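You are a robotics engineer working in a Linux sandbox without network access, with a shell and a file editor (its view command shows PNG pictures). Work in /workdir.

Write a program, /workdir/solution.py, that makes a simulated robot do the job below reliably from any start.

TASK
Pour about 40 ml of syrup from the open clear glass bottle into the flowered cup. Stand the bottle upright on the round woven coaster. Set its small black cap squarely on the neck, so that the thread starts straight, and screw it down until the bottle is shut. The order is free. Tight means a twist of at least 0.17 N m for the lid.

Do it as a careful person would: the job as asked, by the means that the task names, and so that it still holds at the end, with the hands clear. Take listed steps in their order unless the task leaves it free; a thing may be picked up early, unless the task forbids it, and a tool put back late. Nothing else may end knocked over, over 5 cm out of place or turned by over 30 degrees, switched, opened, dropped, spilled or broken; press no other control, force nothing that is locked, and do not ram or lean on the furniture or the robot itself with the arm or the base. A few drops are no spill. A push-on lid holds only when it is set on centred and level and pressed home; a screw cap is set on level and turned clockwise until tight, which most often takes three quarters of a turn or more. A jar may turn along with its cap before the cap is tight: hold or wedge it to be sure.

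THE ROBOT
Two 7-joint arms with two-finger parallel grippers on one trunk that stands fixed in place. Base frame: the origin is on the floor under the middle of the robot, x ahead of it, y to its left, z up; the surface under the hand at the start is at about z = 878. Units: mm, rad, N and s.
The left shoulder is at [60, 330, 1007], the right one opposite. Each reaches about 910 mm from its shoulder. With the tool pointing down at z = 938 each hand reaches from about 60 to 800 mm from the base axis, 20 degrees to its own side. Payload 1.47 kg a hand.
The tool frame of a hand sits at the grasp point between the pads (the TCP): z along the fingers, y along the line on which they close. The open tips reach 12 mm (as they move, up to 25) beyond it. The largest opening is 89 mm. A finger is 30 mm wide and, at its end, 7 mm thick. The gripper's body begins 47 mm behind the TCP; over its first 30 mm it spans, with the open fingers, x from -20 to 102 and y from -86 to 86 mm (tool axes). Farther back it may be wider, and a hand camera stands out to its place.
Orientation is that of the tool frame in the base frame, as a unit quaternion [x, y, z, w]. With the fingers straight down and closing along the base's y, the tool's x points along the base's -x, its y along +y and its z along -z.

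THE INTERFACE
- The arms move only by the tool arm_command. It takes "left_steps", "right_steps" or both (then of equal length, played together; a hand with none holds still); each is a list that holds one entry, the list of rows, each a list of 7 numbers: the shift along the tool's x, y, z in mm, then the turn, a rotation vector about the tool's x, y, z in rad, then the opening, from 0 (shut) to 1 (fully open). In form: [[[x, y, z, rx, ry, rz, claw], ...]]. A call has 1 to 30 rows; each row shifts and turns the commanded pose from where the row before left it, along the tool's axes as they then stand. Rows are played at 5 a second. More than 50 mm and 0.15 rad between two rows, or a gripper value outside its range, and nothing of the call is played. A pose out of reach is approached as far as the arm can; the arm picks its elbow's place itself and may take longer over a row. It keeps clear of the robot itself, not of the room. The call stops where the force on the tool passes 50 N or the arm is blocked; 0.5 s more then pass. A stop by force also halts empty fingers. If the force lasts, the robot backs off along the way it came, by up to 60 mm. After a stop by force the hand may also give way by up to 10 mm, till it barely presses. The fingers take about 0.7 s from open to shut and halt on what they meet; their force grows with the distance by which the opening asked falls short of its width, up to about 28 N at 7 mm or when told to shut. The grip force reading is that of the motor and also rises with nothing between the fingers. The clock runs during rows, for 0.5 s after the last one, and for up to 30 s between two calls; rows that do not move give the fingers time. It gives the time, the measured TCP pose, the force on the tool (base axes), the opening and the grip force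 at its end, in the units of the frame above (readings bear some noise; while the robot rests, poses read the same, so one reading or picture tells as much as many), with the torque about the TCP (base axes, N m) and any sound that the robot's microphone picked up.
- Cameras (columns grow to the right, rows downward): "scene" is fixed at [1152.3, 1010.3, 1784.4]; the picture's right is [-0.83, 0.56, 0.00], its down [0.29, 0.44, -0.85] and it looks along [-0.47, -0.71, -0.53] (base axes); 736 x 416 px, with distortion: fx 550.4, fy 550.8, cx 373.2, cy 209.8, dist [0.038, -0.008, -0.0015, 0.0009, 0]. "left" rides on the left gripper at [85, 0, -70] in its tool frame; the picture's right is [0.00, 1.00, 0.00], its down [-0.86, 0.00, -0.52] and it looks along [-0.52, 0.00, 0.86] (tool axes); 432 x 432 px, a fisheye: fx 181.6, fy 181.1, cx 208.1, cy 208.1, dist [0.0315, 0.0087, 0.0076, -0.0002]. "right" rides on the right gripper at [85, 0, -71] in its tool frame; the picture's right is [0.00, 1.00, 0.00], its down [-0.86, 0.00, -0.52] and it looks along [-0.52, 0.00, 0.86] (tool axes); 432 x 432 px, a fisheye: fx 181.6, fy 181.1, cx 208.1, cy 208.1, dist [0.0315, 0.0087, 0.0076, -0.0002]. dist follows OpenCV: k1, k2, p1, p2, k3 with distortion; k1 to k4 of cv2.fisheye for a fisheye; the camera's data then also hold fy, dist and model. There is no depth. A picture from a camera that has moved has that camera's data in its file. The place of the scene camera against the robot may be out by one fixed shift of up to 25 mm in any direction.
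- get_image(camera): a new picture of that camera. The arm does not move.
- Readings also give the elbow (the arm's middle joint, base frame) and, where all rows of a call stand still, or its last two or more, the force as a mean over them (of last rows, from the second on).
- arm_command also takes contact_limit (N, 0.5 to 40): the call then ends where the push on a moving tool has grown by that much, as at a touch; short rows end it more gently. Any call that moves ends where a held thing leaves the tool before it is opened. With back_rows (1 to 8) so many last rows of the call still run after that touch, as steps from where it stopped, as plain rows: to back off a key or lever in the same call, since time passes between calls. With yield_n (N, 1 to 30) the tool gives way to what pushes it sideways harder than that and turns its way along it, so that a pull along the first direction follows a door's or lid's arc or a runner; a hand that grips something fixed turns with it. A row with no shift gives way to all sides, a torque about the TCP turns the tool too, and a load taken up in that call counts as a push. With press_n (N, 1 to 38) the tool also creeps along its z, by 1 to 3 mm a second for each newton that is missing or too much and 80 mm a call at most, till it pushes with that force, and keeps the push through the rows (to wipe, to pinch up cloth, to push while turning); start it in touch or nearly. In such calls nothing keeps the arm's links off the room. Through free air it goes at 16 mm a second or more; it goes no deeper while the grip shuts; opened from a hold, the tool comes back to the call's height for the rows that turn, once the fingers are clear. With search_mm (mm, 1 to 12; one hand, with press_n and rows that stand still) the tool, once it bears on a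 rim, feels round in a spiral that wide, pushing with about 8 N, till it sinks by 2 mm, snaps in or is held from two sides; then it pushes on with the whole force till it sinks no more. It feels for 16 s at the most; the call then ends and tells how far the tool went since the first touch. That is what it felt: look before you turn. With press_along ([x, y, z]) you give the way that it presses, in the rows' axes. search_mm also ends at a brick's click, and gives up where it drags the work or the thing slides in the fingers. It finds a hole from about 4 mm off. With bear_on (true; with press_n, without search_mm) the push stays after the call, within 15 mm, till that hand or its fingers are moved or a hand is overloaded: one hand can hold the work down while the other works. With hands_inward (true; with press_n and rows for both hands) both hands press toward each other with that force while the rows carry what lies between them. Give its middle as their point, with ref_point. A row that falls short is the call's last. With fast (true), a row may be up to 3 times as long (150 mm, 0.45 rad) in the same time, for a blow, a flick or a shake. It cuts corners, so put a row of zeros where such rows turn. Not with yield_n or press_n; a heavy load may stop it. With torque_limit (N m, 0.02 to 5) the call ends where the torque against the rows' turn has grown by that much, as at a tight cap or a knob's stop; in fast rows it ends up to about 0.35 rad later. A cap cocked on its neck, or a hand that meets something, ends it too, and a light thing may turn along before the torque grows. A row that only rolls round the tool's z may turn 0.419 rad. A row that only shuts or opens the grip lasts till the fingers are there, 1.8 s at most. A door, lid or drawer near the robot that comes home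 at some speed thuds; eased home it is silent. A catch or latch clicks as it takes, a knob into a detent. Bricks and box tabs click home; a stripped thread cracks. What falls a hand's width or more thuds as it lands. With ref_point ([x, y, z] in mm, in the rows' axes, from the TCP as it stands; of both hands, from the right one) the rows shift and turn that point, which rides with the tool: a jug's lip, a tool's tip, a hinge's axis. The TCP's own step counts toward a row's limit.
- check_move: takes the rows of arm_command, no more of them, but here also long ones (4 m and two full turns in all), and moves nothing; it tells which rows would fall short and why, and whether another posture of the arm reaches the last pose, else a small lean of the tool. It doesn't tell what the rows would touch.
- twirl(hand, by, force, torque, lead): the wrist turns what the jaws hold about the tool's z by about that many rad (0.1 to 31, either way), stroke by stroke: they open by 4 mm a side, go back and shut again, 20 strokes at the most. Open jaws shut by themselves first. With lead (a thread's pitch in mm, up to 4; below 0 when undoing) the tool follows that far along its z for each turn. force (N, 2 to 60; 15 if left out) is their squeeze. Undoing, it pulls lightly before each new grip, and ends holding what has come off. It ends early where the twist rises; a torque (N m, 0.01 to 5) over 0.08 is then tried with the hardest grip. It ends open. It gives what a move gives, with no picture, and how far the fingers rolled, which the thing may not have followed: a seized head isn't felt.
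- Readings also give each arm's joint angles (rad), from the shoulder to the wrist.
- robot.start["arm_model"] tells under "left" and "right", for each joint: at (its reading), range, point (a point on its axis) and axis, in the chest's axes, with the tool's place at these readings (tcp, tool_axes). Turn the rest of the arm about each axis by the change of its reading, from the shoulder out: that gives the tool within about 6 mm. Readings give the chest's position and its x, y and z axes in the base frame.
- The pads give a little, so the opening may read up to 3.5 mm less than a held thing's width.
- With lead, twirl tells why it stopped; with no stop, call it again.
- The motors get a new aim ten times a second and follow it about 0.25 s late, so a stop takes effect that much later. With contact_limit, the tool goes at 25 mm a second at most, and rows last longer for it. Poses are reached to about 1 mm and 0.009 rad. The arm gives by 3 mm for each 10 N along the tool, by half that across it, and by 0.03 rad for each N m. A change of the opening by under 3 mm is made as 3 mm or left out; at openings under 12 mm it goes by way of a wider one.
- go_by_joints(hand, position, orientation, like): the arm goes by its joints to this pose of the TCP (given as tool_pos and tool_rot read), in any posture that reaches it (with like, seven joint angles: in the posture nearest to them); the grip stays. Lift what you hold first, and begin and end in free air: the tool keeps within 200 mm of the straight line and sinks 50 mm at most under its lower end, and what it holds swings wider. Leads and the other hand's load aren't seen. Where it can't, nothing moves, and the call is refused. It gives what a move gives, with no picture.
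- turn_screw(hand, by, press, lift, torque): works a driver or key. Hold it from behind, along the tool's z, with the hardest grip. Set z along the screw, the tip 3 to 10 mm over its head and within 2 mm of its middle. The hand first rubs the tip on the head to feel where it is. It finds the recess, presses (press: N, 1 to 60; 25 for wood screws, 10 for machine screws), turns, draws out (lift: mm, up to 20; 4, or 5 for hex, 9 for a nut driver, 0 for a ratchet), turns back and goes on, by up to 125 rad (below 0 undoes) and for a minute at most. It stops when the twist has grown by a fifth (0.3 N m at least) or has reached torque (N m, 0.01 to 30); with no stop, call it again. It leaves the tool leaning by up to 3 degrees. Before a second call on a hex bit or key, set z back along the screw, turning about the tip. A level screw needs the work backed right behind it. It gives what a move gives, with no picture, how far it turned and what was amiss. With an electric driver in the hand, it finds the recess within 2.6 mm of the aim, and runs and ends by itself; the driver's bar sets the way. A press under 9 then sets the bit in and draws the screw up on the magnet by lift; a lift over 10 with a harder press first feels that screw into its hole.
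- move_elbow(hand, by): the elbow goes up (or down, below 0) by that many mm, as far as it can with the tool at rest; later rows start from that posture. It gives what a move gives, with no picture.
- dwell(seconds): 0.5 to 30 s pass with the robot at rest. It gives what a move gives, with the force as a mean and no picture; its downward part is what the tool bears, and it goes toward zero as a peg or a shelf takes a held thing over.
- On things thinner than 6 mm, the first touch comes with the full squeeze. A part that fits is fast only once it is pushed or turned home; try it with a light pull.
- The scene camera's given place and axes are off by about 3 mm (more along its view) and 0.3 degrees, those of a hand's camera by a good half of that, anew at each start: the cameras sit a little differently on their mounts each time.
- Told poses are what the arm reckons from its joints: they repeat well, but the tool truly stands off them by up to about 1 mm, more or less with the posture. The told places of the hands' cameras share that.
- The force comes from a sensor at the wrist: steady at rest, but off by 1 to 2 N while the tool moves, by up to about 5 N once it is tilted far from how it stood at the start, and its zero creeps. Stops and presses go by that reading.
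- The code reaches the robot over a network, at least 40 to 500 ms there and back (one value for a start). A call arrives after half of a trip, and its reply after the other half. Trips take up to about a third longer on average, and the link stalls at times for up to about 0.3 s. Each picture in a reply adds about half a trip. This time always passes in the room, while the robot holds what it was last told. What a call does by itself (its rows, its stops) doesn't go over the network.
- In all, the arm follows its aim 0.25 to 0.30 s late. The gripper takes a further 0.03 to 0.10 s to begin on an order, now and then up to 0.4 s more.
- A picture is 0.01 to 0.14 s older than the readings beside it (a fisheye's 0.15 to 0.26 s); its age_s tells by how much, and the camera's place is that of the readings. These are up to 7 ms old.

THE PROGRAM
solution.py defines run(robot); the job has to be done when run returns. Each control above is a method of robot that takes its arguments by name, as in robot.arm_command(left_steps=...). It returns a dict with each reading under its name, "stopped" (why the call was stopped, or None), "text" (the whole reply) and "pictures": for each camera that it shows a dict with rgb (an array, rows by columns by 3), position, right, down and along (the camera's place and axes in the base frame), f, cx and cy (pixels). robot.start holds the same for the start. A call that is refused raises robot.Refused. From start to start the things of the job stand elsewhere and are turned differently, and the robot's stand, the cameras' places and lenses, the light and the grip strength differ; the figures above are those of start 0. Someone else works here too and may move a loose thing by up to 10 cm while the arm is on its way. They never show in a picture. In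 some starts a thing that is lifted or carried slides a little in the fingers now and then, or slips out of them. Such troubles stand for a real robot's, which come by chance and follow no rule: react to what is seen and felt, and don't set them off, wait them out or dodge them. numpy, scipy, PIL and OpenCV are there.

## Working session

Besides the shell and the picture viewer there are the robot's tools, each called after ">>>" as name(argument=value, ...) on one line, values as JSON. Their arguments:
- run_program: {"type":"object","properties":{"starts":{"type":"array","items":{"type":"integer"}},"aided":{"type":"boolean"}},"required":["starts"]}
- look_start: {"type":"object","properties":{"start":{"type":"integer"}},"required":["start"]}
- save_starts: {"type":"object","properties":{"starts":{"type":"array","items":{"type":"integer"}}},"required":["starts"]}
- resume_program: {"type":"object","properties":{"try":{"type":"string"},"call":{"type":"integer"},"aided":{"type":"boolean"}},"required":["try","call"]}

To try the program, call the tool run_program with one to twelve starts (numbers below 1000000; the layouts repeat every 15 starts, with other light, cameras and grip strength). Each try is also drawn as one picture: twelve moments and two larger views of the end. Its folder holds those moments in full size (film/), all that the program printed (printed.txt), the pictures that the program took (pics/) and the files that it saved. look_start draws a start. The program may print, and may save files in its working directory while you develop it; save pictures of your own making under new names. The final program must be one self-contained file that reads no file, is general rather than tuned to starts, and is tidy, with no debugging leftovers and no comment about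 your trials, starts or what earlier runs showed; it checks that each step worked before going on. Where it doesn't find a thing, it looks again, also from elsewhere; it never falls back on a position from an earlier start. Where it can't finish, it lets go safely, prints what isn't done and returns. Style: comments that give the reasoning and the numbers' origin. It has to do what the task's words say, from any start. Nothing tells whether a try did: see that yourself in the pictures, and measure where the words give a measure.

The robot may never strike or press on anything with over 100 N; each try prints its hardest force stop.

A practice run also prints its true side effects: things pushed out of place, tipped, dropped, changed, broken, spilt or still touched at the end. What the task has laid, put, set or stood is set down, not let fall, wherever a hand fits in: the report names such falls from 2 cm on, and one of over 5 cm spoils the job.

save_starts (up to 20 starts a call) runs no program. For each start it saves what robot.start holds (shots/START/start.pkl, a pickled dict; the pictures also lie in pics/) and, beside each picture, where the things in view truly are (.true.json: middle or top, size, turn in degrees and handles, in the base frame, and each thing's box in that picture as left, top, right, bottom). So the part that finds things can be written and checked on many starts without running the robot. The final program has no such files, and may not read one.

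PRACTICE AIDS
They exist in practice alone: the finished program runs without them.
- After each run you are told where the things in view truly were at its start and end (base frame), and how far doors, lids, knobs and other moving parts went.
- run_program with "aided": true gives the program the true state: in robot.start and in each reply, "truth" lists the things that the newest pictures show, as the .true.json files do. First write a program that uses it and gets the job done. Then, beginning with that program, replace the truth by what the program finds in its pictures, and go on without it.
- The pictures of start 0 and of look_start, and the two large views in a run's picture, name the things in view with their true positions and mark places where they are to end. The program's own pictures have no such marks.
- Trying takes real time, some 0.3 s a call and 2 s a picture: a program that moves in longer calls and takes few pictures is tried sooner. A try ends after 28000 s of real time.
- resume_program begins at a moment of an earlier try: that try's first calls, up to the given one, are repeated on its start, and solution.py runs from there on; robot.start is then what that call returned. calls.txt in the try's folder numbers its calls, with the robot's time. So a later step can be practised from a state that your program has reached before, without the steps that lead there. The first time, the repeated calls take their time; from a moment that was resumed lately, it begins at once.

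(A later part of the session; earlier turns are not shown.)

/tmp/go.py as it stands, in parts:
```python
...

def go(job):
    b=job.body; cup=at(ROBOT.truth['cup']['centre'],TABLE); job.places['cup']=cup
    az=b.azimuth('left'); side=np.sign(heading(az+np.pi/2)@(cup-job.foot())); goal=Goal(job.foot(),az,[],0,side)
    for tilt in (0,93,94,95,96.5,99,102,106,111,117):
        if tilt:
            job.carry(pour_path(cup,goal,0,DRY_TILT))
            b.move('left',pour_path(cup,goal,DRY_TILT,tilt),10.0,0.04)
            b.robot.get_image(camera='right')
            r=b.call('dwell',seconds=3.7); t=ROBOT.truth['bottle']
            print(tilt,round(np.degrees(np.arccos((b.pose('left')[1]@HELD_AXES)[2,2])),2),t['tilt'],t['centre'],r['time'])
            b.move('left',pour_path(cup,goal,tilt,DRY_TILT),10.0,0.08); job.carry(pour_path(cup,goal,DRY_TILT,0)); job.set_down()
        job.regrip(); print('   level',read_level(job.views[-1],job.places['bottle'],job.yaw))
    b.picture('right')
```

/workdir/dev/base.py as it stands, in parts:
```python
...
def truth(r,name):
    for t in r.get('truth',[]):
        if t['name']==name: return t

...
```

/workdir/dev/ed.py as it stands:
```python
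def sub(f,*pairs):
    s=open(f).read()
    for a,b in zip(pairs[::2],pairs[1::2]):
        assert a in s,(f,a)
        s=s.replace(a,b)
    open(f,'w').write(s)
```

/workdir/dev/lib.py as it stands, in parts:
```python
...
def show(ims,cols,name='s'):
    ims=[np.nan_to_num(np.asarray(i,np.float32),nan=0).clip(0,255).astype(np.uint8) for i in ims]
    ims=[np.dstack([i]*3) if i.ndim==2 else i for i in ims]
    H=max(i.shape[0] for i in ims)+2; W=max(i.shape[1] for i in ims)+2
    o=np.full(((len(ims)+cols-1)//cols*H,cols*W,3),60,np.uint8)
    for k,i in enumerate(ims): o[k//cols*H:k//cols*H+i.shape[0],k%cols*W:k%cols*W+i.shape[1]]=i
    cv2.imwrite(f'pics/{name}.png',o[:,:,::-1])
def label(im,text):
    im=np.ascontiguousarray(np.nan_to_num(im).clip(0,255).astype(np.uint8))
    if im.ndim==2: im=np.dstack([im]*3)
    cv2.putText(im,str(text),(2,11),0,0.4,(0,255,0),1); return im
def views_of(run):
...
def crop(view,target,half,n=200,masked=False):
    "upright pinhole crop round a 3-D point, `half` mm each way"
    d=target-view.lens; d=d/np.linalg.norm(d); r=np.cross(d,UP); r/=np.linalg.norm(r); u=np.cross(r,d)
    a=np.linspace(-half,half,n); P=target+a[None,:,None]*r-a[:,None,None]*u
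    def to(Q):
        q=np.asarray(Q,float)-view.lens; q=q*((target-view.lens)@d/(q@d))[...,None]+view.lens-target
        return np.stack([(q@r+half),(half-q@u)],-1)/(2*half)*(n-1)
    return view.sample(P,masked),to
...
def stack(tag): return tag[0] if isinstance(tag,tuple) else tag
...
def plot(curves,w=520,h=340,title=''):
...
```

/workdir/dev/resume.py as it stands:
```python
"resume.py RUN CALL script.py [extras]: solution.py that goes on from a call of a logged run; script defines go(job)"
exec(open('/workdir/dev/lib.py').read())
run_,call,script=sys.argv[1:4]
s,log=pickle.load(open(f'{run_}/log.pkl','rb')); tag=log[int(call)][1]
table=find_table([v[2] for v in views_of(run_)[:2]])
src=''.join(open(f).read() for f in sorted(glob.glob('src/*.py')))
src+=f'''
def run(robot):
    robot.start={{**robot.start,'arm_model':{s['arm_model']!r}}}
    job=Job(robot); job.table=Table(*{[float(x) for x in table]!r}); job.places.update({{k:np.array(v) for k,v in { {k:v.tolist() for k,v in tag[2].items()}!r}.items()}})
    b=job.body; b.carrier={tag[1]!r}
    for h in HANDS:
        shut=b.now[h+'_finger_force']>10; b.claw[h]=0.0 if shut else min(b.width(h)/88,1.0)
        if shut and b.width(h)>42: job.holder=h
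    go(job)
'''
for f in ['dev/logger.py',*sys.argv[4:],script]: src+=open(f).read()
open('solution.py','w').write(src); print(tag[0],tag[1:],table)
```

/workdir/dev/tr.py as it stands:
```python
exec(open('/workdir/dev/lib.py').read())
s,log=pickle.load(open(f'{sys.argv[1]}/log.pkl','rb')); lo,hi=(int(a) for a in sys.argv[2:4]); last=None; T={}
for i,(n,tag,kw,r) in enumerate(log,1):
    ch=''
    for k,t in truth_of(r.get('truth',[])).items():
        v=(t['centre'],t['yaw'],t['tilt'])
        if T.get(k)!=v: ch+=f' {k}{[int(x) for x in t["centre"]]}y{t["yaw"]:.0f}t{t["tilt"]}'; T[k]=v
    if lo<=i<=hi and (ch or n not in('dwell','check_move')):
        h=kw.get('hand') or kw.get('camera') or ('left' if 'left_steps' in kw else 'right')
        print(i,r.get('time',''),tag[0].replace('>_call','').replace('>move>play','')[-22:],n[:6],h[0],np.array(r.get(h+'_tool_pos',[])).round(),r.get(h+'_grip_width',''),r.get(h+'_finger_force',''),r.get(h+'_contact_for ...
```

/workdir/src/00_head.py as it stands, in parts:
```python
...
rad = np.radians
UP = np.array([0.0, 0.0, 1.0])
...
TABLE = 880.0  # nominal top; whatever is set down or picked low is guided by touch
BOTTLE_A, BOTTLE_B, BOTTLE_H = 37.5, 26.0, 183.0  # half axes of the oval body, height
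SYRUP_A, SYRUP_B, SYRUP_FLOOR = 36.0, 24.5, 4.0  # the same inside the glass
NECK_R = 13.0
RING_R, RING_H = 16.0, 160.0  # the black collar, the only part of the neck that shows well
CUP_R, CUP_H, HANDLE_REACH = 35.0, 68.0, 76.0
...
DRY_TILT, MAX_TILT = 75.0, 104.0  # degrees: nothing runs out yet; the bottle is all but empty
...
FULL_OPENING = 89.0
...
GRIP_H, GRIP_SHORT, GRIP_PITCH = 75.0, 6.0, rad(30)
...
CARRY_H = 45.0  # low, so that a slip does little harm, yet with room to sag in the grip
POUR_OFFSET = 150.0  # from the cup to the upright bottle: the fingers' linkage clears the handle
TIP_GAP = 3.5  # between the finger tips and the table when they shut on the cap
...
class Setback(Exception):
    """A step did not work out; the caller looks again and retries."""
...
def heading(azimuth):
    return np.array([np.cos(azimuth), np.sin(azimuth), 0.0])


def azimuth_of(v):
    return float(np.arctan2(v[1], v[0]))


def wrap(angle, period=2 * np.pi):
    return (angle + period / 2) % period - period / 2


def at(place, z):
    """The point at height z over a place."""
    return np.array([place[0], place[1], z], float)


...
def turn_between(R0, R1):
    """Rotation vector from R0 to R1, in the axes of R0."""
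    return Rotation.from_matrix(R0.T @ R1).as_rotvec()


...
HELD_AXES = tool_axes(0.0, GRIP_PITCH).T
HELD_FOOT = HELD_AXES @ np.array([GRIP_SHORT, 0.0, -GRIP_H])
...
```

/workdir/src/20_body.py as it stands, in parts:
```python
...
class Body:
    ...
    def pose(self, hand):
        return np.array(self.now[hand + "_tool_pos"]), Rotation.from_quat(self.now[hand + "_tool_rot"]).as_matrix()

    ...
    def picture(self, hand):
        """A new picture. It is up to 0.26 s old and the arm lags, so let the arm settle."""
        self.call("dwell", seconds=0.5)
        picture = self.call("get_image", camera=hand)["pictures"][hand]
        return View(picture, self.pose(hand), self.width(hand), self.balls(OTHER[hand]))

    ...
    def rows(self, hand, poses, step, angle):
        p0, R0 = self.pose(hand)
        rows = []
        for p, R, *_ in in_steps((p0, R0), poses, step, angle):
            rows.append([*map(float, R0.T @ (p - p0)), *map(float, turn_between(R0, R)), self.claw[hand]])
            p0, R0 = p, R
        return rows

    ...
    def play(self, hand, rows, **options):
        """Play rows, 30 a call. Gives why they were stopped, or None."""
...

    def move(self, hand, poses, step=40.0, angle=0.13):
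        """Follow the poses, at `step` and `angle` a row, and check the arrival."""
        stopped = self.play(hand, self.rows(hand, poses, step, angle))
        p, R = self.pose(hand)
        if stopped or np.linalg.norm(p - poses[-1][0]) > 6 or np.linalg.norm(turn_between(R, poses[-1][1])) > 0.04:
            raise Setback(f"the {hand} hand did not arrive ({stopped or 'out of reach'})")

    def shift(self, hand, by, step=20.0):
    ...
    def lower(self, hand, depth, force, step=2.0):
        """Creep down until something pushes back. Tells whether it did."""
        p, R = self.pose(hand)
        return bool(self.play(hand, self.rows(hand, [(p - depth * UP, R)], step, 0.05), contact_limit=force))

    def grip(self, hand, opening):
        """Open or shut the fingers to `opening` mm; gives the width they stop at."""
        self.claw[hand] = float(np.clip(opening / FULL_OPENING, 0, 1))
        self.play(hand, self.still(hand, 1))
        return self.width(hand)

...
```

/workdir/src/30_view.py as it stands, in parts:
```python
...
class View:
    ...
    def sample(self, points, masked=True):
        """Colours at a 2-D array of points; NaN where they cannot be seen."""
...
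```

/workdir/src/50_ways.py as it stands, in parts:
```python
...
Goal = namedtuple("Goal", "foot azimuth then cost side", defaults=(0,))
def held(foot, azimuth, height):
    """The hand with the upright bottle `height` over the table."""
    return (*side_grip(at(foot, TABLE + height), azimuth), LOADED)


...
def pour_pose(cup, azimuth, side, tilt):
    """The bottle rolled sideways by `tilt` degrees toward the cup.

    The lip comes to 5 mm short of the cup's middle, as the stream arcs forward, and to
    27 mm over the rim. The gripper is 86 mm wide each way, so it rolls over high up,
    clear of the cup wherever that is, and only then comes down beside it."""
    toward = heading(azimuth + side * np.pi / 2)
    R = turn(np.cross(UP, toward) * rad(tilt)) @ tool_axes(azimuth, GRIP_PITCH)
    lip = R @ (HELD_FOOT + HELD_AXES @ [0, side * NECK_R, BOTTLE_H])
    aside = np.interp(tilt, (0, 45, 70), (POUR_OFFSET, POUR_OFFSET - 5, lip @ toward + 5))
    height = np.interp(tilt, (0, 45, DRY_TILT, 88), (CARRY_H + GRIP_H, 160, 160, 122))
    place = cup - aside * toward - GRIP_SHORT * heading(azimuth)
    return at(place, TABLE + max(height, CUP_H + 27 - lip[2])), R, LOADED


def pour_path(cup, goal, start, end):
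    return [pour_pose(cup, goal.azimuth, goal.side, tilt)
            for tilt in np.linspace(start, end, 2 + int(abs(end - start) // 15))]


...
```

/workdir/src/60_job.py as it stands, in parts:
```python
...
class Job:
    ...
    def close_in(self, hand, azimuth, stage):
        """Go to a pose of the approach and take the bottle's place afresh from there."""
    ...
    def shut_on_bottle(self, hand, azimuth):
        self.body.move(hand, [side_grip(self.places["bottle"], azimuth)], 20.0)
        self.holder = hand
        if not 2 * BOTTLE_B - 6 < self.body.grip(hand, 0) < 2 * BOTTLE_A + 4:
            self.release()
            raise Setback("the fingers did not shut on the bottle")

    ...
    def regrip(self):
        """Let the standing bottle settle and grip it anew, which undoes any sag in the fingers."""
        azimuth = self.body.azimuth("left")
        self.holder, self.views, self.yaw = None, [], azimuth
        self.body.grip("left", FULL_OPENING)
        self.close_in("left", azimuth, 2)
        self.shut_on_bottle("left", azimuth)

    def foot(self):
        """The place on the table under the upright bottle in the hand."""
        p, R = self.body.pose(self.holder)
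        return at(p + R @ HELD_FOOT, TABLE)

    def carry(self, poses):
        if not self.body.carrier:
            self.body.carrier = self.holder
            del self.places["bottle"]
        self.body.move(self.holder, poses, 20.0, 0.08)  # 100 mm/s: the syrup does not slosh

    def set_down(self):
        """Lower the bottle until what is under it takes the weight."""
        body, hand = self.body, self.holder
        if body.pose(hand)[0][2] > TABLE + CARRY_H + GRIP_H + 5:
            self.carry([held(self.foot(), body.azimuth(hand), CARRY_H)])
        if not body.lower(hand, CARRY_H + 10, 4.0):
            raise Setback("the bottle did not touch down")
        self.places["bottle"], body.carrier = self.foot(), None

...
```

>>> resume_program(try="010_start1", call=52, aided=true)

```text
start 1: the program ran to its end; ended at 86 s after 1 calls; force stops 0; side effects: none; picture: runs/013_start1/film.png
truly, at the start (base frame, mm): syrup bottle middle [497.0, -187.0, 971.0], turned -42.0 degrees; floral cup middle [685.0, -104.0, 914.0], turned 57.0 degrees; woven coaster middle [415.0, 110.0, 883.0], turned -76.0 degrees; lid middle [580.0, -200.0, 891.0], turned -90.0 degrees
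truly, at the end (base frame, mm): syrup bottle middle [711.0, 48.0, 971.0], turned -4.0 degrees; floral cup middle [685.0, -104.0, 914.0], turned 57.0 degrees; woven coaster middle [415.0, 110.0, 883.0], turned -76.0 degrees; lid middle [580.0, -200.0, 891.0], turned -90.0 degrees; salt mill middle [1070.0, -78.0, 976.0], turned -90.0 degrees; cinnamon shaker middle [1088.0, -19.0, 952.0], turned -90.0 degrees; salt mill top middle [1070.0, -78.0, 1078.0], turned to 0.0 degrees (shut 0.0, open 360.0); barley coffee jar middle [1135.0, 38.0, 985.0], turned -55.0 degrees; lid middle [1135.0, 38.0, 1053.0], turned -55.0 degrees
truly, parts that move: salt mill top turns from 0 (shut) to 360 (open) degrees: 0 at the start, 0 to 0 on the way, 0 at the end
Traceback (most recent call last):
  File "solution.py", line 1200, in run
    try: _run(robot)
         ~~~~^^^^^^^
  File "solution.py", line 1173, in run
    go(job)
    ~~^^^^^
  File "solution.py", line 1260, in go
    job.regrip(); print('   level',read_level(job.views[-1],job.places['bottle'],job.yaw))
    ~~~~~~~~~~^^
  File "solution.py", line 825, in regrip
    self.close_in("left", azimuth, 2)
    ~~~~~~~~~~~~~^^^^^^^^^^^^^^^^^^^^
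  File "solution.py", line 799, in close_in
    body, expected = self.body, self.places["bottle"]
                                ~~~~~~~~~~~^^^^^^^^^^
KeyError: 'bottle'
calls 1 time 85.5
```

```bash
cd /workdir; sed -i "s/    for tilt in (0,93/    job.places['bottle']=job.foot(); b.carrier=None\n    for tilt in (0,93/" /tmp/go.py; python3 dev/resume.py runs/010_start1 52 /tmp/go.py dev/aid1.py
```

```text
pour>pulse>carry>move>play>_call ('left', {'cup': array([ 685., -104.,  880.]), 'cap': array([ 580., -200.,  880.]), 'coaster': array([415., 110., 880.]), 'tray': array([1176.,  -48.,  880.])}) Table(near=np.float64(376.0), right=np.float64(-368.0), left=np.float64(272.0))
```

>>> resume_program(try="010_start1", call=52, aided=true)

```text
start 1: the program ran to its end; ended at 210 s after 51 calls; force stops 0; side effects: syrup bottle is still touched; picture: runs/014_start1/film.png
truly, at the start (base frame, mm): syrup bottle middle [497.0, -187.0, 971.0], turned -42.0 degrees; floral cup middle [685.0, -104.0, 914.0], turned 57.0 degrees; woven coaster middle [415.0, 110.0, 883.0], turned -76.0 degrees; lid middle [580.0, -200.0, 891.0], turned -90.0 degrees
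truly, at the end (base frame, mm): syrup bottle middle [712.0, 46.0, 973.0], turned 1.0 degrees; floral cup middle [685.0, -104.0, 914.0], turned 57.0 degrees; woven coaster middle [415.0, 110.0, 883.0], turned -76.0 degrees; lid middle [580.0, -200.0, 891.0], turned -90.0 degrees; salt mill top middle [1070.0, -78.0, 1078.0], turned to 0.0 degrees (shut 0.0, open 360.0); cinnamon shaker middle [1088.0, -19.0, 952.0], turned -90.0 degrees; lid middle [1135.0, 38.0, 1053.0], turned -55.0 degrees; barley coffee jar middle [1135.0, 38.0, 985.0], turned -55.0 degrees
truly, parts that move: salt mill top turns from 0 (shut) to 360 (open) degrees: 0 at the start, 0 to 0 on the way, 0 at the end
   level 36.87412790314821
93 93.15 93 [690.0, -26.0, 1001.0] 103.9
   level 36.406080517991896
94 94.05 94 [690.0, -25.0, 1001.0] 136.0
   level 34.490358977547295
95 94.93 95 [692.0, -26.0, 1001.0] 169.6
   level 31.5011870927227
96.5 96.64 89 [704.0, 29.0, 1006.0] 203.3
Traceback (most recent call last):
  File "solution.py", line 1200, in run
    try: _run(robot)
         ~~~~^^^^^^^
  File "solution.py", line 1173, in run
    go(job)
    ~~^^^^^
  File "solution.py", line 1260, in go
    b.move('left',pour_path(cup,goal,tilt,DRY_TILT),10.0,0.08); job.carry(pour_path(cup,goal,DRY_TILT,0)); job.set_down()
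                                                                ~~~~~~~~~^^^^^^^^^^^^^^^^^^^^^^^^^^^^^^^^
  File "solution.py", line 837, in carry
    self.body.move(self.holder, poses, 20.0, 0.08)  # 100 mm/s: the syrup does not slosh
    ~~~~~~~~~~~~~~^^^^^^^^^^^^^^^^^^^^^^^^^^^^^^^^
  File "solution.py", line 443, in move
    raise Setback(f"the {hand} hand did not arrive ({stopped or 'out of reach'})")
<run_path>.Setback: the left hand did not arrive (out of reach)
calls 51 time 210.1
```

```bash
cd /workdir; python3 dev/tr.py runs/014_start1 36 52 | cut -c1-170; cat > /tmp/a.py <<'E'
exec(open('/workdir/dev/lib.py').read())
ims=[]
for run in ('runs/014_start1','runs/010_start1','runs/010_start13','runs/009_start6'):
    L=[]
    for tag,h,v,T,now in views_of(run):
        if h=='right' and T['bottle']['tilt']>92:
            c=np.array(T['cup']['centre']); L.append(label(crop(v,c+45*UP,70,300)[0],f"{run[-11:]} {T['bottle']['tilt']}"))
    ims+=L[-3:]
show(ims,5)
E
python3 /tmp/a.py
```

```text
36 169.6 go dwell r [ 610. -179. 1151.] 88.7 0.1 [0.3, 0.0, -0.5]   bottle[692, -26, 1001]y-10t95
37 171.7 go arm_co l [ 687.   -7. 1040.] 51.7 27.9 [-0.3, -0.5, -2.4]   bottle[691, -22, 1045]y-8t75
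38 176.3 go>carry arm_co l [ 694.   28. 1000.] 51.7 27.3 [-0.2, 0.2, -1.7]   bottle[699, 29, 1015]y1t1
39 181.9 go>set_down>lower>play arm_co l [695.  28. 957.] 51.7 27.5 [-0.1, 0.3, 0.3] STOP  bottle[700, 28, 972]y1t0
40 183.2 go>regrip>grip>play arm_co l [694.  28. 957.] 88.7 0.0 [-0.3, 0.2, 0.4]   bottle[701, 28, 971]y1t0
41 184.5 go>regrip>close_in arm_co l [643.  37. 996.] 88.7 0.1 [-0.4, 0.3, 0.0]  
43  ose_in>observe>picture get_im l []     
44 188.1 >regrip>shut_on_bottle arm_co l [696.  31. 955.] 88.7 0.0 [-0.7, 0.1, 0.6]  
45 191.1 ut_on_bottle>grip>play arm_co l [695.  30. 955.] 51.7 28.1 [0.6, 0.4, 0.8]   bottle[700, 30, 972]y2t0
46 196.0 go>carry arm_co l [ 688.   -9. 1040.] 45.2 27.4 [-0.7, -0.2, -2.3]   bottle[704, 28, 1029]y-4t67
47 198.8 go arm_co l [ 687.   -9. 1002.] 45.2 27.1 [-0.5, -0.2, -1.8]   bottle[704, 29, 1006]y-9t89
48  go get_im r []     
50 205.6 go arm_co l [ 688.   -9. 1040.] 45.2 27.6 [-0.6, 0.2, -2.2]   bottle[705, 29, 1029]y-5t68
51 210.1 go>carry arm_co l [ 701.   39. 1026.] 36.7 22.7 [1.6, 7.5, 29.4]   bottle[712, 46, 973]y1t14
```

View /workdir/pics/s.png

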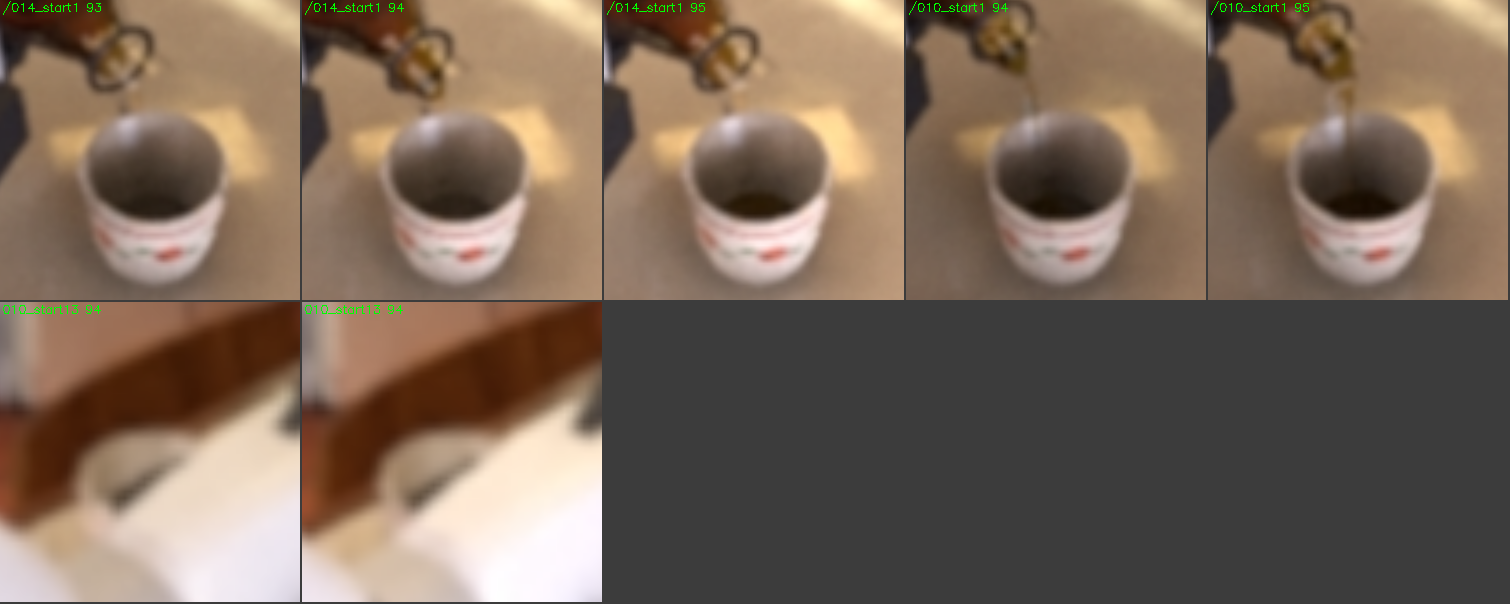

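```bash
cd /workdir; cat dev/ed.py; cat > src/45_level.py <<'E'


def syrup_edge(view, values, points):
    """The value at which rows of points pass from dark syrup to light table.

    Ratios of brightness pick the edge, as glare on the table makes larger steps but
    smaller ratios; the middle of the slope then places it to a fraction of a pixel."""
    profile = np.nan_to_num(view.sample(points).mean(axis=(1, 2)))
    slope = ndimage.gaussian_filter1d(profile, 3, order=1)
    slope *= np.abs(values - values[np.argmax(slope / (profile + 12))]) < 3.5
    return np.average(values, weights=np.maximum(slope - slope.max() / 2, 1e-9))


def oval_ends(ahead):
    """Rows of points along the near and the far end of the syrup's oval, from the bottle's axis."""
    across = np.linspace(-10, 10, 21)[:, None]
    line, bulge = across * np.cross(UP, ahead), SYRUP_A * np.sqrt(1 - (across / SYRUP_B) ** 2) * ahead
    return line - bulge, line + bulge


def read_level(view, foot, azimuth):
    """The ml in a standing bottle that is seen end on and from a little above.

    The syrup's near bottom edge tells how far away it is, its far top edge how deep."""
    ahead = heading(azimuth)
    near, far = oval_ends(ahead)
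    nearer, depths = np.arange(-10, 10, 0.25), np.arange(5, 65, 0.25)
    floor = foot + SYRUP_FLOOR * UP
    floor = floor - syrup_edge(view, nearer, floor + near - nearer[:, None, None] * ahead) * ahead
    return ML_PER_MM * syrup_edge(view, depths, floor + far + depths[:, None, None] * UP)


def read_sag(view):
    """How far the upright bottle has slid down in the hand whose camera this is."""
    p, R = view.tool_pose
    near, _ = oval_ends(R @ HELD_AXES[:, 0])
    sags = np.arange(-10, 60, 0.25)
    return syrup_edge(view, sags, p + R @ HELD_FOOT + near + (SYRUP_FLOOR - sags[:, None, None]) * UP)
E
cat > /tmp/e.py <<'E'
exec(open('/workdir/dev/ed.py').read())
sub('src/00_head.py','SYRUP_A, SYRUP_B, SYRUP_FLOOR = 36.0, 24.5, 4.0  # the same inside the glass\n','SYRUP_A, SYRUP_B, SYRUP_FLOOR = 36.0, 24.5, 4.0  # the same inside the glass\nML_PER_MM = 3.06\n')
sub('src/20_body.py','''        stopped = self.play(hand, self.rows(hand, poses, step, angle))
        p, R = self.pose(hand)
        if stopped or np.linalg.norm(p - poses[-1][0]) > 6 or np.linalg.norm(turn_between(R, poses[-1][1])) > 0.04:
            raise Setback(f"the {hand} hand did not arrive ({stopped or 'out of reach'})")
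''','''        for way, allowed in ((poses, within), (poses[-1:], 6.0)):
            stopped = self.play(hand, self.rows(hand, way, step, angle))
            p, R = self.pose(hand)
            miss = max(np.linalg.norm(p - poses[-1][0]), 100 * np.linalg.norm(turn_between(R, poses[-1][1])))
            if stopped or miss > 15:
                break
            if miss < allowed:
                return
        raise Setback(f"the {hand} hand did not arrive ({stopped or 'out of reach'})")
''','''    def move(self, hand, poses, step=40.0, angle=0.13):
        """Follow the poses, at `step` and `angle` a row, and check the arrival."""''','''    def move(self, hand, poses, step=40.0, angle=0.13, within=3.0):
        """Follow the poses, at `step` and `angle` a row, and check the arrival.

        Rows start from the arm's aim, which after a touch lies a few mm off where it
        stands; a miss of more than `within` is therefore made up for once."""''')
sub('src/60_job.py','''        azimuth = self.body.azimuth("left")
        self.holder, self.views, self.yaw = None, [], azimuth
        self.body.grip("left", FULL_OPENING)
        self.close_in("left", azimuth, 2)
        self.shut_on_bottle("left", azimuth)
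''','''        hand = self.holder
        self.holder, self.views, self.yaw = None, [], self.body.azimuth(hand)
        azimuth = self.yaw
        self.body.grip(hand, FULL_OPENING)
        self.close_in(hand, azimuth, 2)
        self.shut_on_bottle(hand, azimuth)
''','''    def carry(self, poses):
        if not self.body.carrier:
            self.body.carrier = self.holder
            del self.places["bottle"]
        self.body.move(self.holder, poses, 20.0, 0.08)  # 100 mm/s: the syrup does not slosh
''','''    def lift(self):
        """Raise the gripped bottle and see that it has come along; if it slid, grip it anew."""
        body, hand = self.body, self.holder
        for _ in range(10):
            body.carrier = hand
            del self.places["bottle"]
            self.carry([held(self.foot(), body.azimuth(hand), CARRY_H)])
            sag = read_sag(body.picture(hand))
            if sag < MAX_SAG:
                return
            print(f"The bottle slid {sag:.0f} mm in the fingers.")
            self.set_down()
            self.regrip()
        raise Setback("the bottle keeps sliding")

    def carry(self, poses):
        if not self.body.carrier:
            self.lift()
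        self.body.move(self.holder, poses, 20.0, 0.08)  # 100 mm/s: the syrup does not slosh
''','''        if not body.lower(hand, CARRY_H + 10, 4.0):''','''        if not body.lower(hand, CARRY_H + 10, 4.0, 2.5):''')
sub('src/00_head.py','POUR_OFFSET = 150.0','MAX_SAG = 9.0  # the lip then still has 20 mm to the cup\'s wall\nPOUR_OFFSET = 150.0')
sub('src/50_ways.py','lip @ toward + 5))','lip @ toward - 2))')
E
python3 /tmp/e.py; python3 - <<'E'
s=open('/tmp/go.py').read(); s=s[s.index('def go(job)'):].replace('(0,93,94,95,96.5,99,102,106,111,117)','(0,95,96.5,99,102,106,111,117)')
open('/tmp/go.py','w').write('''
_rs=read_sag
def read_sag(v):
    s=_rs(v); p,R=v.tool_pose; print('   sag',round(s,1),'true',round(p[2]-GRIP_H-ROBOT.truth['bottle']['centre'][2]+91.5,1)); return s
'''+s)
E
sed -i '/^def read_level/,/^def next_tilt/d' dev/aid1.py; sed -i '/^_bc=Body.call/,$d' dev/aid1.py; cat dev/aid1.py;  python3 dev/resume.py runs/010_start1 52 /tmp/go.py dev/aid1.py
```

```text
def sub(f,*pairs):
    s=open(f).read()
    for a,b in zip(pairs[::2],pairs[1::2]):
        assert a in s,(f,a)
        s=s.replace(a,b)
    open(f,'w').write(s)

CAPS=[(630,-200),(530,-100),(630,-300),(580,-150)]
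def find_things(views,table,near):
    T=ROBOT.truth
    if 'cap' in near and 'cap' not in T: print('no cap in truth',[(t['name'],t['centre']) for t in ROBOT.log[-1][3].get('truth',[])])
    return {n:at(T[n]['centre'],TABLE) for n in near if n in T}
def fit_bottle(views,table,near,y): t=ROBOT.truth['bottle']; return at(t['centre'],TABLE),rad(t['yaw'])
TILTS=[87,89,90.5,92,93.5,95]; LV=[110,105,100,95,90,85,70]
def locate_held_cap(view,guess,slid):
    p,R=view.tool_pose; t=ROBOT.truth['cap']; c=R.T@(np.array(t['centre'])-11*UP-p); print('held cap',guess,c,t); return guess+[0,0,c[2]-guess[2]]*np.array(abs(c[2]-guess[2])>2)
def locate_neck(view,near): t=ROBOT.truth['bottle']; print('neck',near,t); return at(t['centre'],TABLE)
pour>pulse>carry>move>play>_call ('left', {'cup': array([ 685., -104.,  880.]), 'cap': array([ 580., -200.,  880.]), 'coaster': array([415., 110., 880.]), 'tray': array([1176.,  -48.,  880.])}) Table(near=np.float64(376.0), right=np.float64(-368.0), left=np.float64(272.0))
```

>>> resume_program(try="010_start1", call=52, aided=true)

```text
start 1: the program ran to its end; ended at 366 s after 140 calls; force stops 0; side effects: syrup bottle is still touched; picture: runs/015_start1/film.png
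truly, at the start (base frame, mm): syrup bottle middle [497.0, -187.0, 971.0], turned -42.0 degrees; floral cup middle [685.0, -104.0, 914.0], turned 57.0 degrees; woven coaster middle [415.0, 110.0, 883.0], turned -76.0 degrees; lid middle [580.0, -200.0, 891.0], turned -90.0 degrees
truly, at the end (base frame, mm): syrup bottle middle [701.0, 29.0, 971.0], turned 1.0 degrees; floral cup middle [685.0, -104.0, 914.0], turned 57.0 degrees; woven coaster middle [415.0, 110.0, 883.0], turned -76.0 degrees; lid middle [580.0, -200.0, 891.0], turned -90.0 degrees; salt mill middle [1070.0, -78.0, 976.0], turned -90.0 degrees; cinnamon shaker middle [1088.0, -19.0, 952.0], turned -90.0 degrees; salt mill top middle [1070.0, -78.0, 1078.0], turned to 0.0 degrees (shut 0.0, open 360.0); barley coffee jar middle [1135.0, 38.0, 985.0], turned -55.0 degrees
truly, parts that move: salt mill top turns from 0 (shut) to 360 (open) degrees: 0 at the start, 0 to 0 on the way, 0 at the end
   level 194.88065251237128
   sag 0.8 true -0.4
95 94.78 95 [690.0, -33.0, 1001.0] 106.8
   level 194.43402016889675
   sag 5.1 true 4.3
96.5 96.67 97 [687.0, -21.0, 1003.0] 139.9
   level 69.33280653303991
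   sag 1.9 true 1.0
99 99.14 99 [689.0, -33.0, 1003.0] 175.1
   level 194.29088035821036
   sag 1.7 true 1.0
102 102.07 102 [690.0, -31.0, 1008.0] 209.0
   level 194.31548509311273
   sag 38.6 true 44.5
The bottle slid 39 mm in the fingers.
   sag 1.5 true 0.7
106 105.93 106 [690.0, -37.0, 1014.0] 254.2
   level 18.425282376941325
   sag 36.4 true 42.0
The bottle slid 36 mm in the fingers.
   sag 2.4 true 0.9
111 110.56 111 [686.0, -43.0, 1020.0] 305.3
   level 195.44905229372915
   sag 2.9 true 1.5
117 116.78 117 [688.0, -45.0, 1029.0] 343.3
   level 195.40173858289344
calls 140 time 366.2
```

```bash
cd /workdir; cat > /tmp/a.py <<'E'
exec(open('/workdir/dev/lib.py').read())
V=views_of('runs/015_start1'); C=[]; ims=[]
for tag,h,v,T,now in V:
    if 'regrip' in tag[0]:
        f=at(T['bottle']['centre'],TABLE); a=heading(rad(T['bottle']['yaw'])); near,far=oval_ends(a); d=np.arange(0,65,.25)
        C.append((d,v.sample(f+4*UP+far+d[:,None,None]*UP).mean(axis=(1,2)))); ims.append(crop(v,f+25*UP,60,250,True)[0])
    if 'lift>picture' in tag[0] and len(ims)>4: ims.append(v.rgb[::-1,::-1][150:400,90:340])
show(ims,6); a=cv2.imread('pics/s.png'); b=plot(C,a.shape[1],400); cv2.imwrite('pics/s.png',np.vstack([a,b]))
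E
python3 /tmp/a.py
```

```text
(no output)
```

View /workdir/pics/s.png

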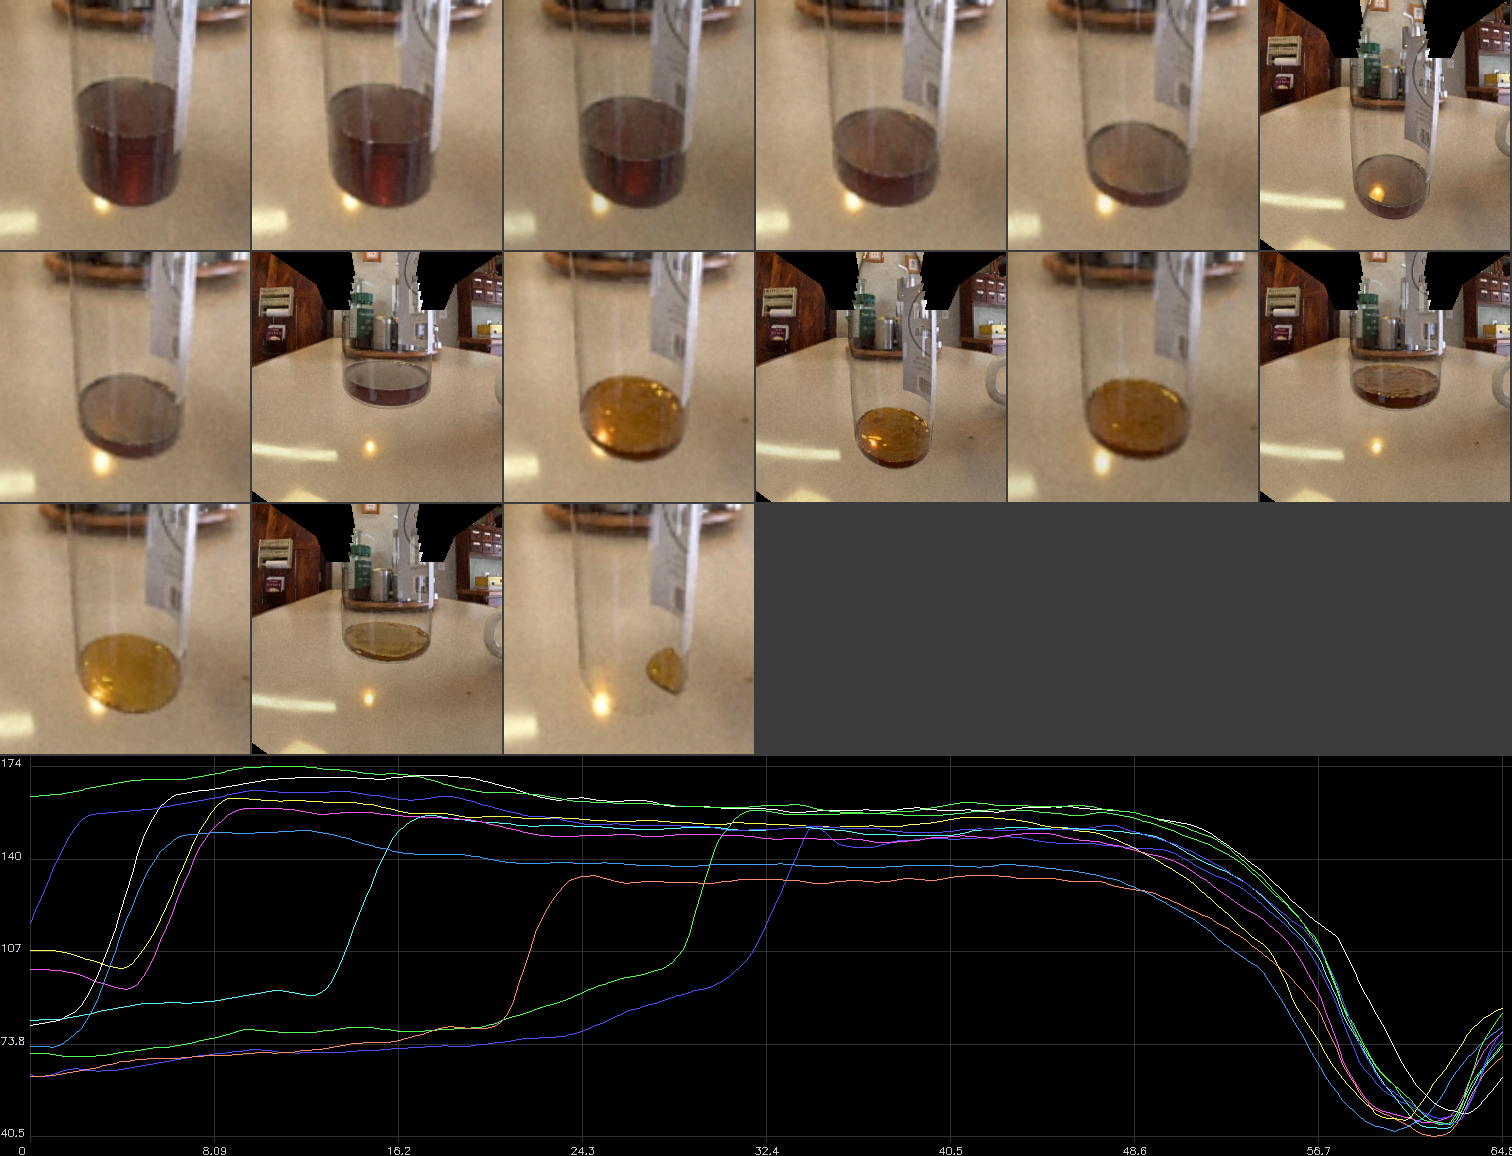

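```bash
cd /workdir; cat > /tmp/e.py <<'E'
exec(open('/workdir/dev/ed.py').read())
s=open('src/45_level.py').read(); a=s.index('def syrup_edge'); b=s.index('def oval_ends')
open('src/45_level.py','w').write(s[:a]+'''def syrup_edge(view, values, points):
    """The value at which rows of points first pass from dark syrup to light table.

    Glare farther on can make a larger step, so the first clear one counts. The middle
    of its slope places it to a fraction of a pixel."""
    profile = np.maximum.accumulate(np.nan_to_num(view.sample(points).mean(axis=(1, 2))))
    slope = ndimage.gaussian_filter1d(profile, 3, order=1)
    ratio = slope / (profile + 12)
    peaks = (ratio == ndimage.maximum_filter1d(ratio, 17)) & (ratio >= 0.6 * ratio.max())
    slope *= np.abs(values - values[np.argmax(peaks)]) < 3.5
    return np.average(values, weights=np.maximum(slope - slope.max() / 2, 1e-9))


'''+s[b:])
E
python3 /tmp/e.py; cat > /tmp/a.py <<'E'
exec(open('/workdir/dev/lib.py').read())
for run in ('010_start1','010_start13','012_start1','014_start1','015_start1'):
    out=[]
    for tag,h,v,T,now in views_of('runs/'+run):
        if 'regrip' in tag[0]:
            f=at(T['bottle']['centre'],TABLE); out.append(read_level(v,f,azimuth_of(f-v.lens))/ML_PER_MM)
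    print(run,np.array(out))
E
python3 /tmp/a.py; cat > /tmp/go.py <<'E'

def go(job):
    b=job.body; cup=at(ROBOT.truth['cup']['centre'],TABLE); job.places['cup']=cup
    az=b.azimuth('left'); side=np.sign(heading(az+np.pi/2)@(cup-job.foot())); goal=Goal(job.foot(),az,[],0,side)
    cup=cup+110*heading(az)
    job.places['bottle']=job.foot(); b.carrier=None
    for tilt in (0,97.5):
        if tilt:
            job.carry(pour_path(cup,goal,0,DRY_TILT))
            b.move('left',pour_path(cup,goal,DRY_TILT,tilt),10.0,0.04)
            r=b.call('dwell',seconds=4); t=ROBOT.truth['bottle']
            print(tilt,round(np.degrees(np.arccos((b.pose('left')[1]@HELD_AXES)[2,2])),2),t['tilt'],t['centre'],r['time'])
            b.move('left',pour_path(cup,goal,tilt,DRY_TILT),10.0,0.08); job.carry(pour_path(cup,goal,DRY_TILT,0)); job.carry([held(goal.foot,az,CARRY_H)]); job.set_down()
        job.regrip(); print('   level',read_level(job.views[-1],job.places['bottle'],az)/ML_PER_MM)
    b.picture('right')
E
python3 dev/resume.py runs/010_start1 52 /tmp/go.py dev/aid1.py
```

```text
010_start1 [32.56 32.75 31.98 32.29 31.82 30.56 24.23 24.72]
010_start13 [30.42 30.21 30.62 30.28 30.13 29.37 28.53 29.32]
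012_start1 [20.51]
014_start1 [32.65 32.29 30.3  26.99]
015_start1 [32.65 29.28 22.02 14.13  6.67  6.94  6.07  6.12  7.67  5.84]
pour>pulse>carry>move>play>_call ('left', {'cup': array([ 685., -104.,  880.]), 'cap': array([ 580., -200.,  880.]), 'coaster': array([415., 110., 880.]), 'tray': array([1176.,  -48.,  880.])}) Table(near=np.float64(376.0), right=np.float64(-368.0), left=np.float64(272.0))
```

>>> resume_program(try="010_start1", call=52, aided=true)

```text
start 1: the program ran to its end; ended at 132 s after 24 calls; force stops 0; side effects: spilled 37 ml or g; syrup bottle is still touched; something was spilt; picture: runs/016_start1/film.png
truly, at the start (base frame, mm): syrup bottle middle [497.0, -187.0, 971.0], turned -42.0 degrees; floral cup middle [685.0, -104.0, 914.0], turned 57.0 degrees; woven coaster middle [415.0, 110.0, 883.0], turned -76.0 degrees; lid middle [580.0, -200.0, 891.0], turned -90.0 degrees
truly, at the end (base frame, mm): syrup bottle middle [711.0, 51.0, 972.0], turned 2.0 degrees; floral cup middle [685.0, -104.0, 914.0], turned 57.0 degrees; woven coaster middle [415.0, 110.0, 883.0], turned -76.0 degrees; lid middle [580.0, -200.0, 891.0], turned -90.0 degrees; salt mill middle [1070.0, -78.0, 976.0], turned -90.0 degrees; cinnamon shaker middle [1088.0, -19.0, 952.0], turned -90.0 degrees; salt mill top middle [1070.0, -78.0, 1078.0], turned to 0.0 degrees (shut 0.0, open 360.0); barley coffee jar middle [1135.0, 38.0, 985.0], turned -55.0 degrees; lid middle [1135.0, 38.0, 1053.0], turned -55.0 degrees
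truly, parts that move: salt mill top turns from 0 (shut) to 360 (open) degrees: 0 at the start, 0 to 0 on the way, 0 at the end; turntable turns from 0 (shut) to 360 (open) degrees: 0 at the start, 0 to 0 on the way, 0 at the end
   level 32.49626156387651
97.5 97.48 97 [798.0, -51.0, 1001.0] 108.4
   level 19.454585578601627
calls 24 time 131.4
```

```bash
cd /workdir; cat > /tmp/e.py <<'E'
exec(open('/workdir/dev/ed.py').read())
sub('src/00_head.py','''36.0, 24.5, 4.0  # the same inside the glass
ML_PER_MM = 3.06''','''36.3, 24.8, 3.0  # the same inside the glass, and its floor
ML_PER_MM = np.pi * SYRUP_A * SYRUP_B / 1000''')
E
python3 /tmp/e.py; cat > /tmp/a.py <<'E'
exec(open('/workdir/dev/lib.py').read())
_se=syrup_edge
def syrup_edge(*a):
    r=_se(*a); E.append(r); return r
for run in ('010_start1','010_start13'):
  for mode in (0,1):
    out=[]; E=[]
    for tag,h,v,T,now in views_of('runs/'+run):
        if 'regrip' in tag[0]:
            f=at(T['bottle']['centre'],TABLE); az=azimuth_of(f-v.lens); az+=mode*wrap(rad(T['bottle']['yaw'])-az,np.pi); out.append(read_level(v,f,az)/ML_PER_MM)
    print(run,np.array(out),np.array(E[::2]))
E
python3 /tmp/a.py
```

```text
010_start1 [32.93 33.13 32.37 32.65 32.22 30.92 24.54 25.  ] [-1.51 -1.53 -3.11 -3.5  -3.32 -0.45  0.02 -1.54]
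010_start1 [33.16 33.29 32.96 33.25 33.01 31.32 25.01 25.26] [-0.16 -0.62 -0.65 -0.89 -0.36  0.86  1.25 -0.27]
010_start13 [30.78 30.56 30.96 30.63 30.45 29.71 28.85 29.65] [-0.46 -0.86 -0.04 -0.58 -0.83 -0.02  0.06 -0.33]
010_start13 [31.18 30.88 31.35 31.17 31.08 29.99 29.31 29.66] [ 0.71  0.47  0.98  0.7   0.78  1.01  1.2  -0.18]
```

```bash
cd /workdir; cat > /tmp/a.py <<'E'
exec(open('/workdir/dev/lib.py').read())
ims=[]
for run in ('009_start6','010_start1','010_start13'):
    for tag,h,v,T,now in views_of('runs/'+run):
        s=stack(tag)
        if ('pick_cap' in s and 'look' not in s) or 'seat' in s:
            ims.append(label(cv2.resize(v.raw[110:370,80:340],None,fx=1.6,fy=1.6),s[:22]))
show(ims,4)
E
python3 /tmp/a.py
```

```text
(no output)
```

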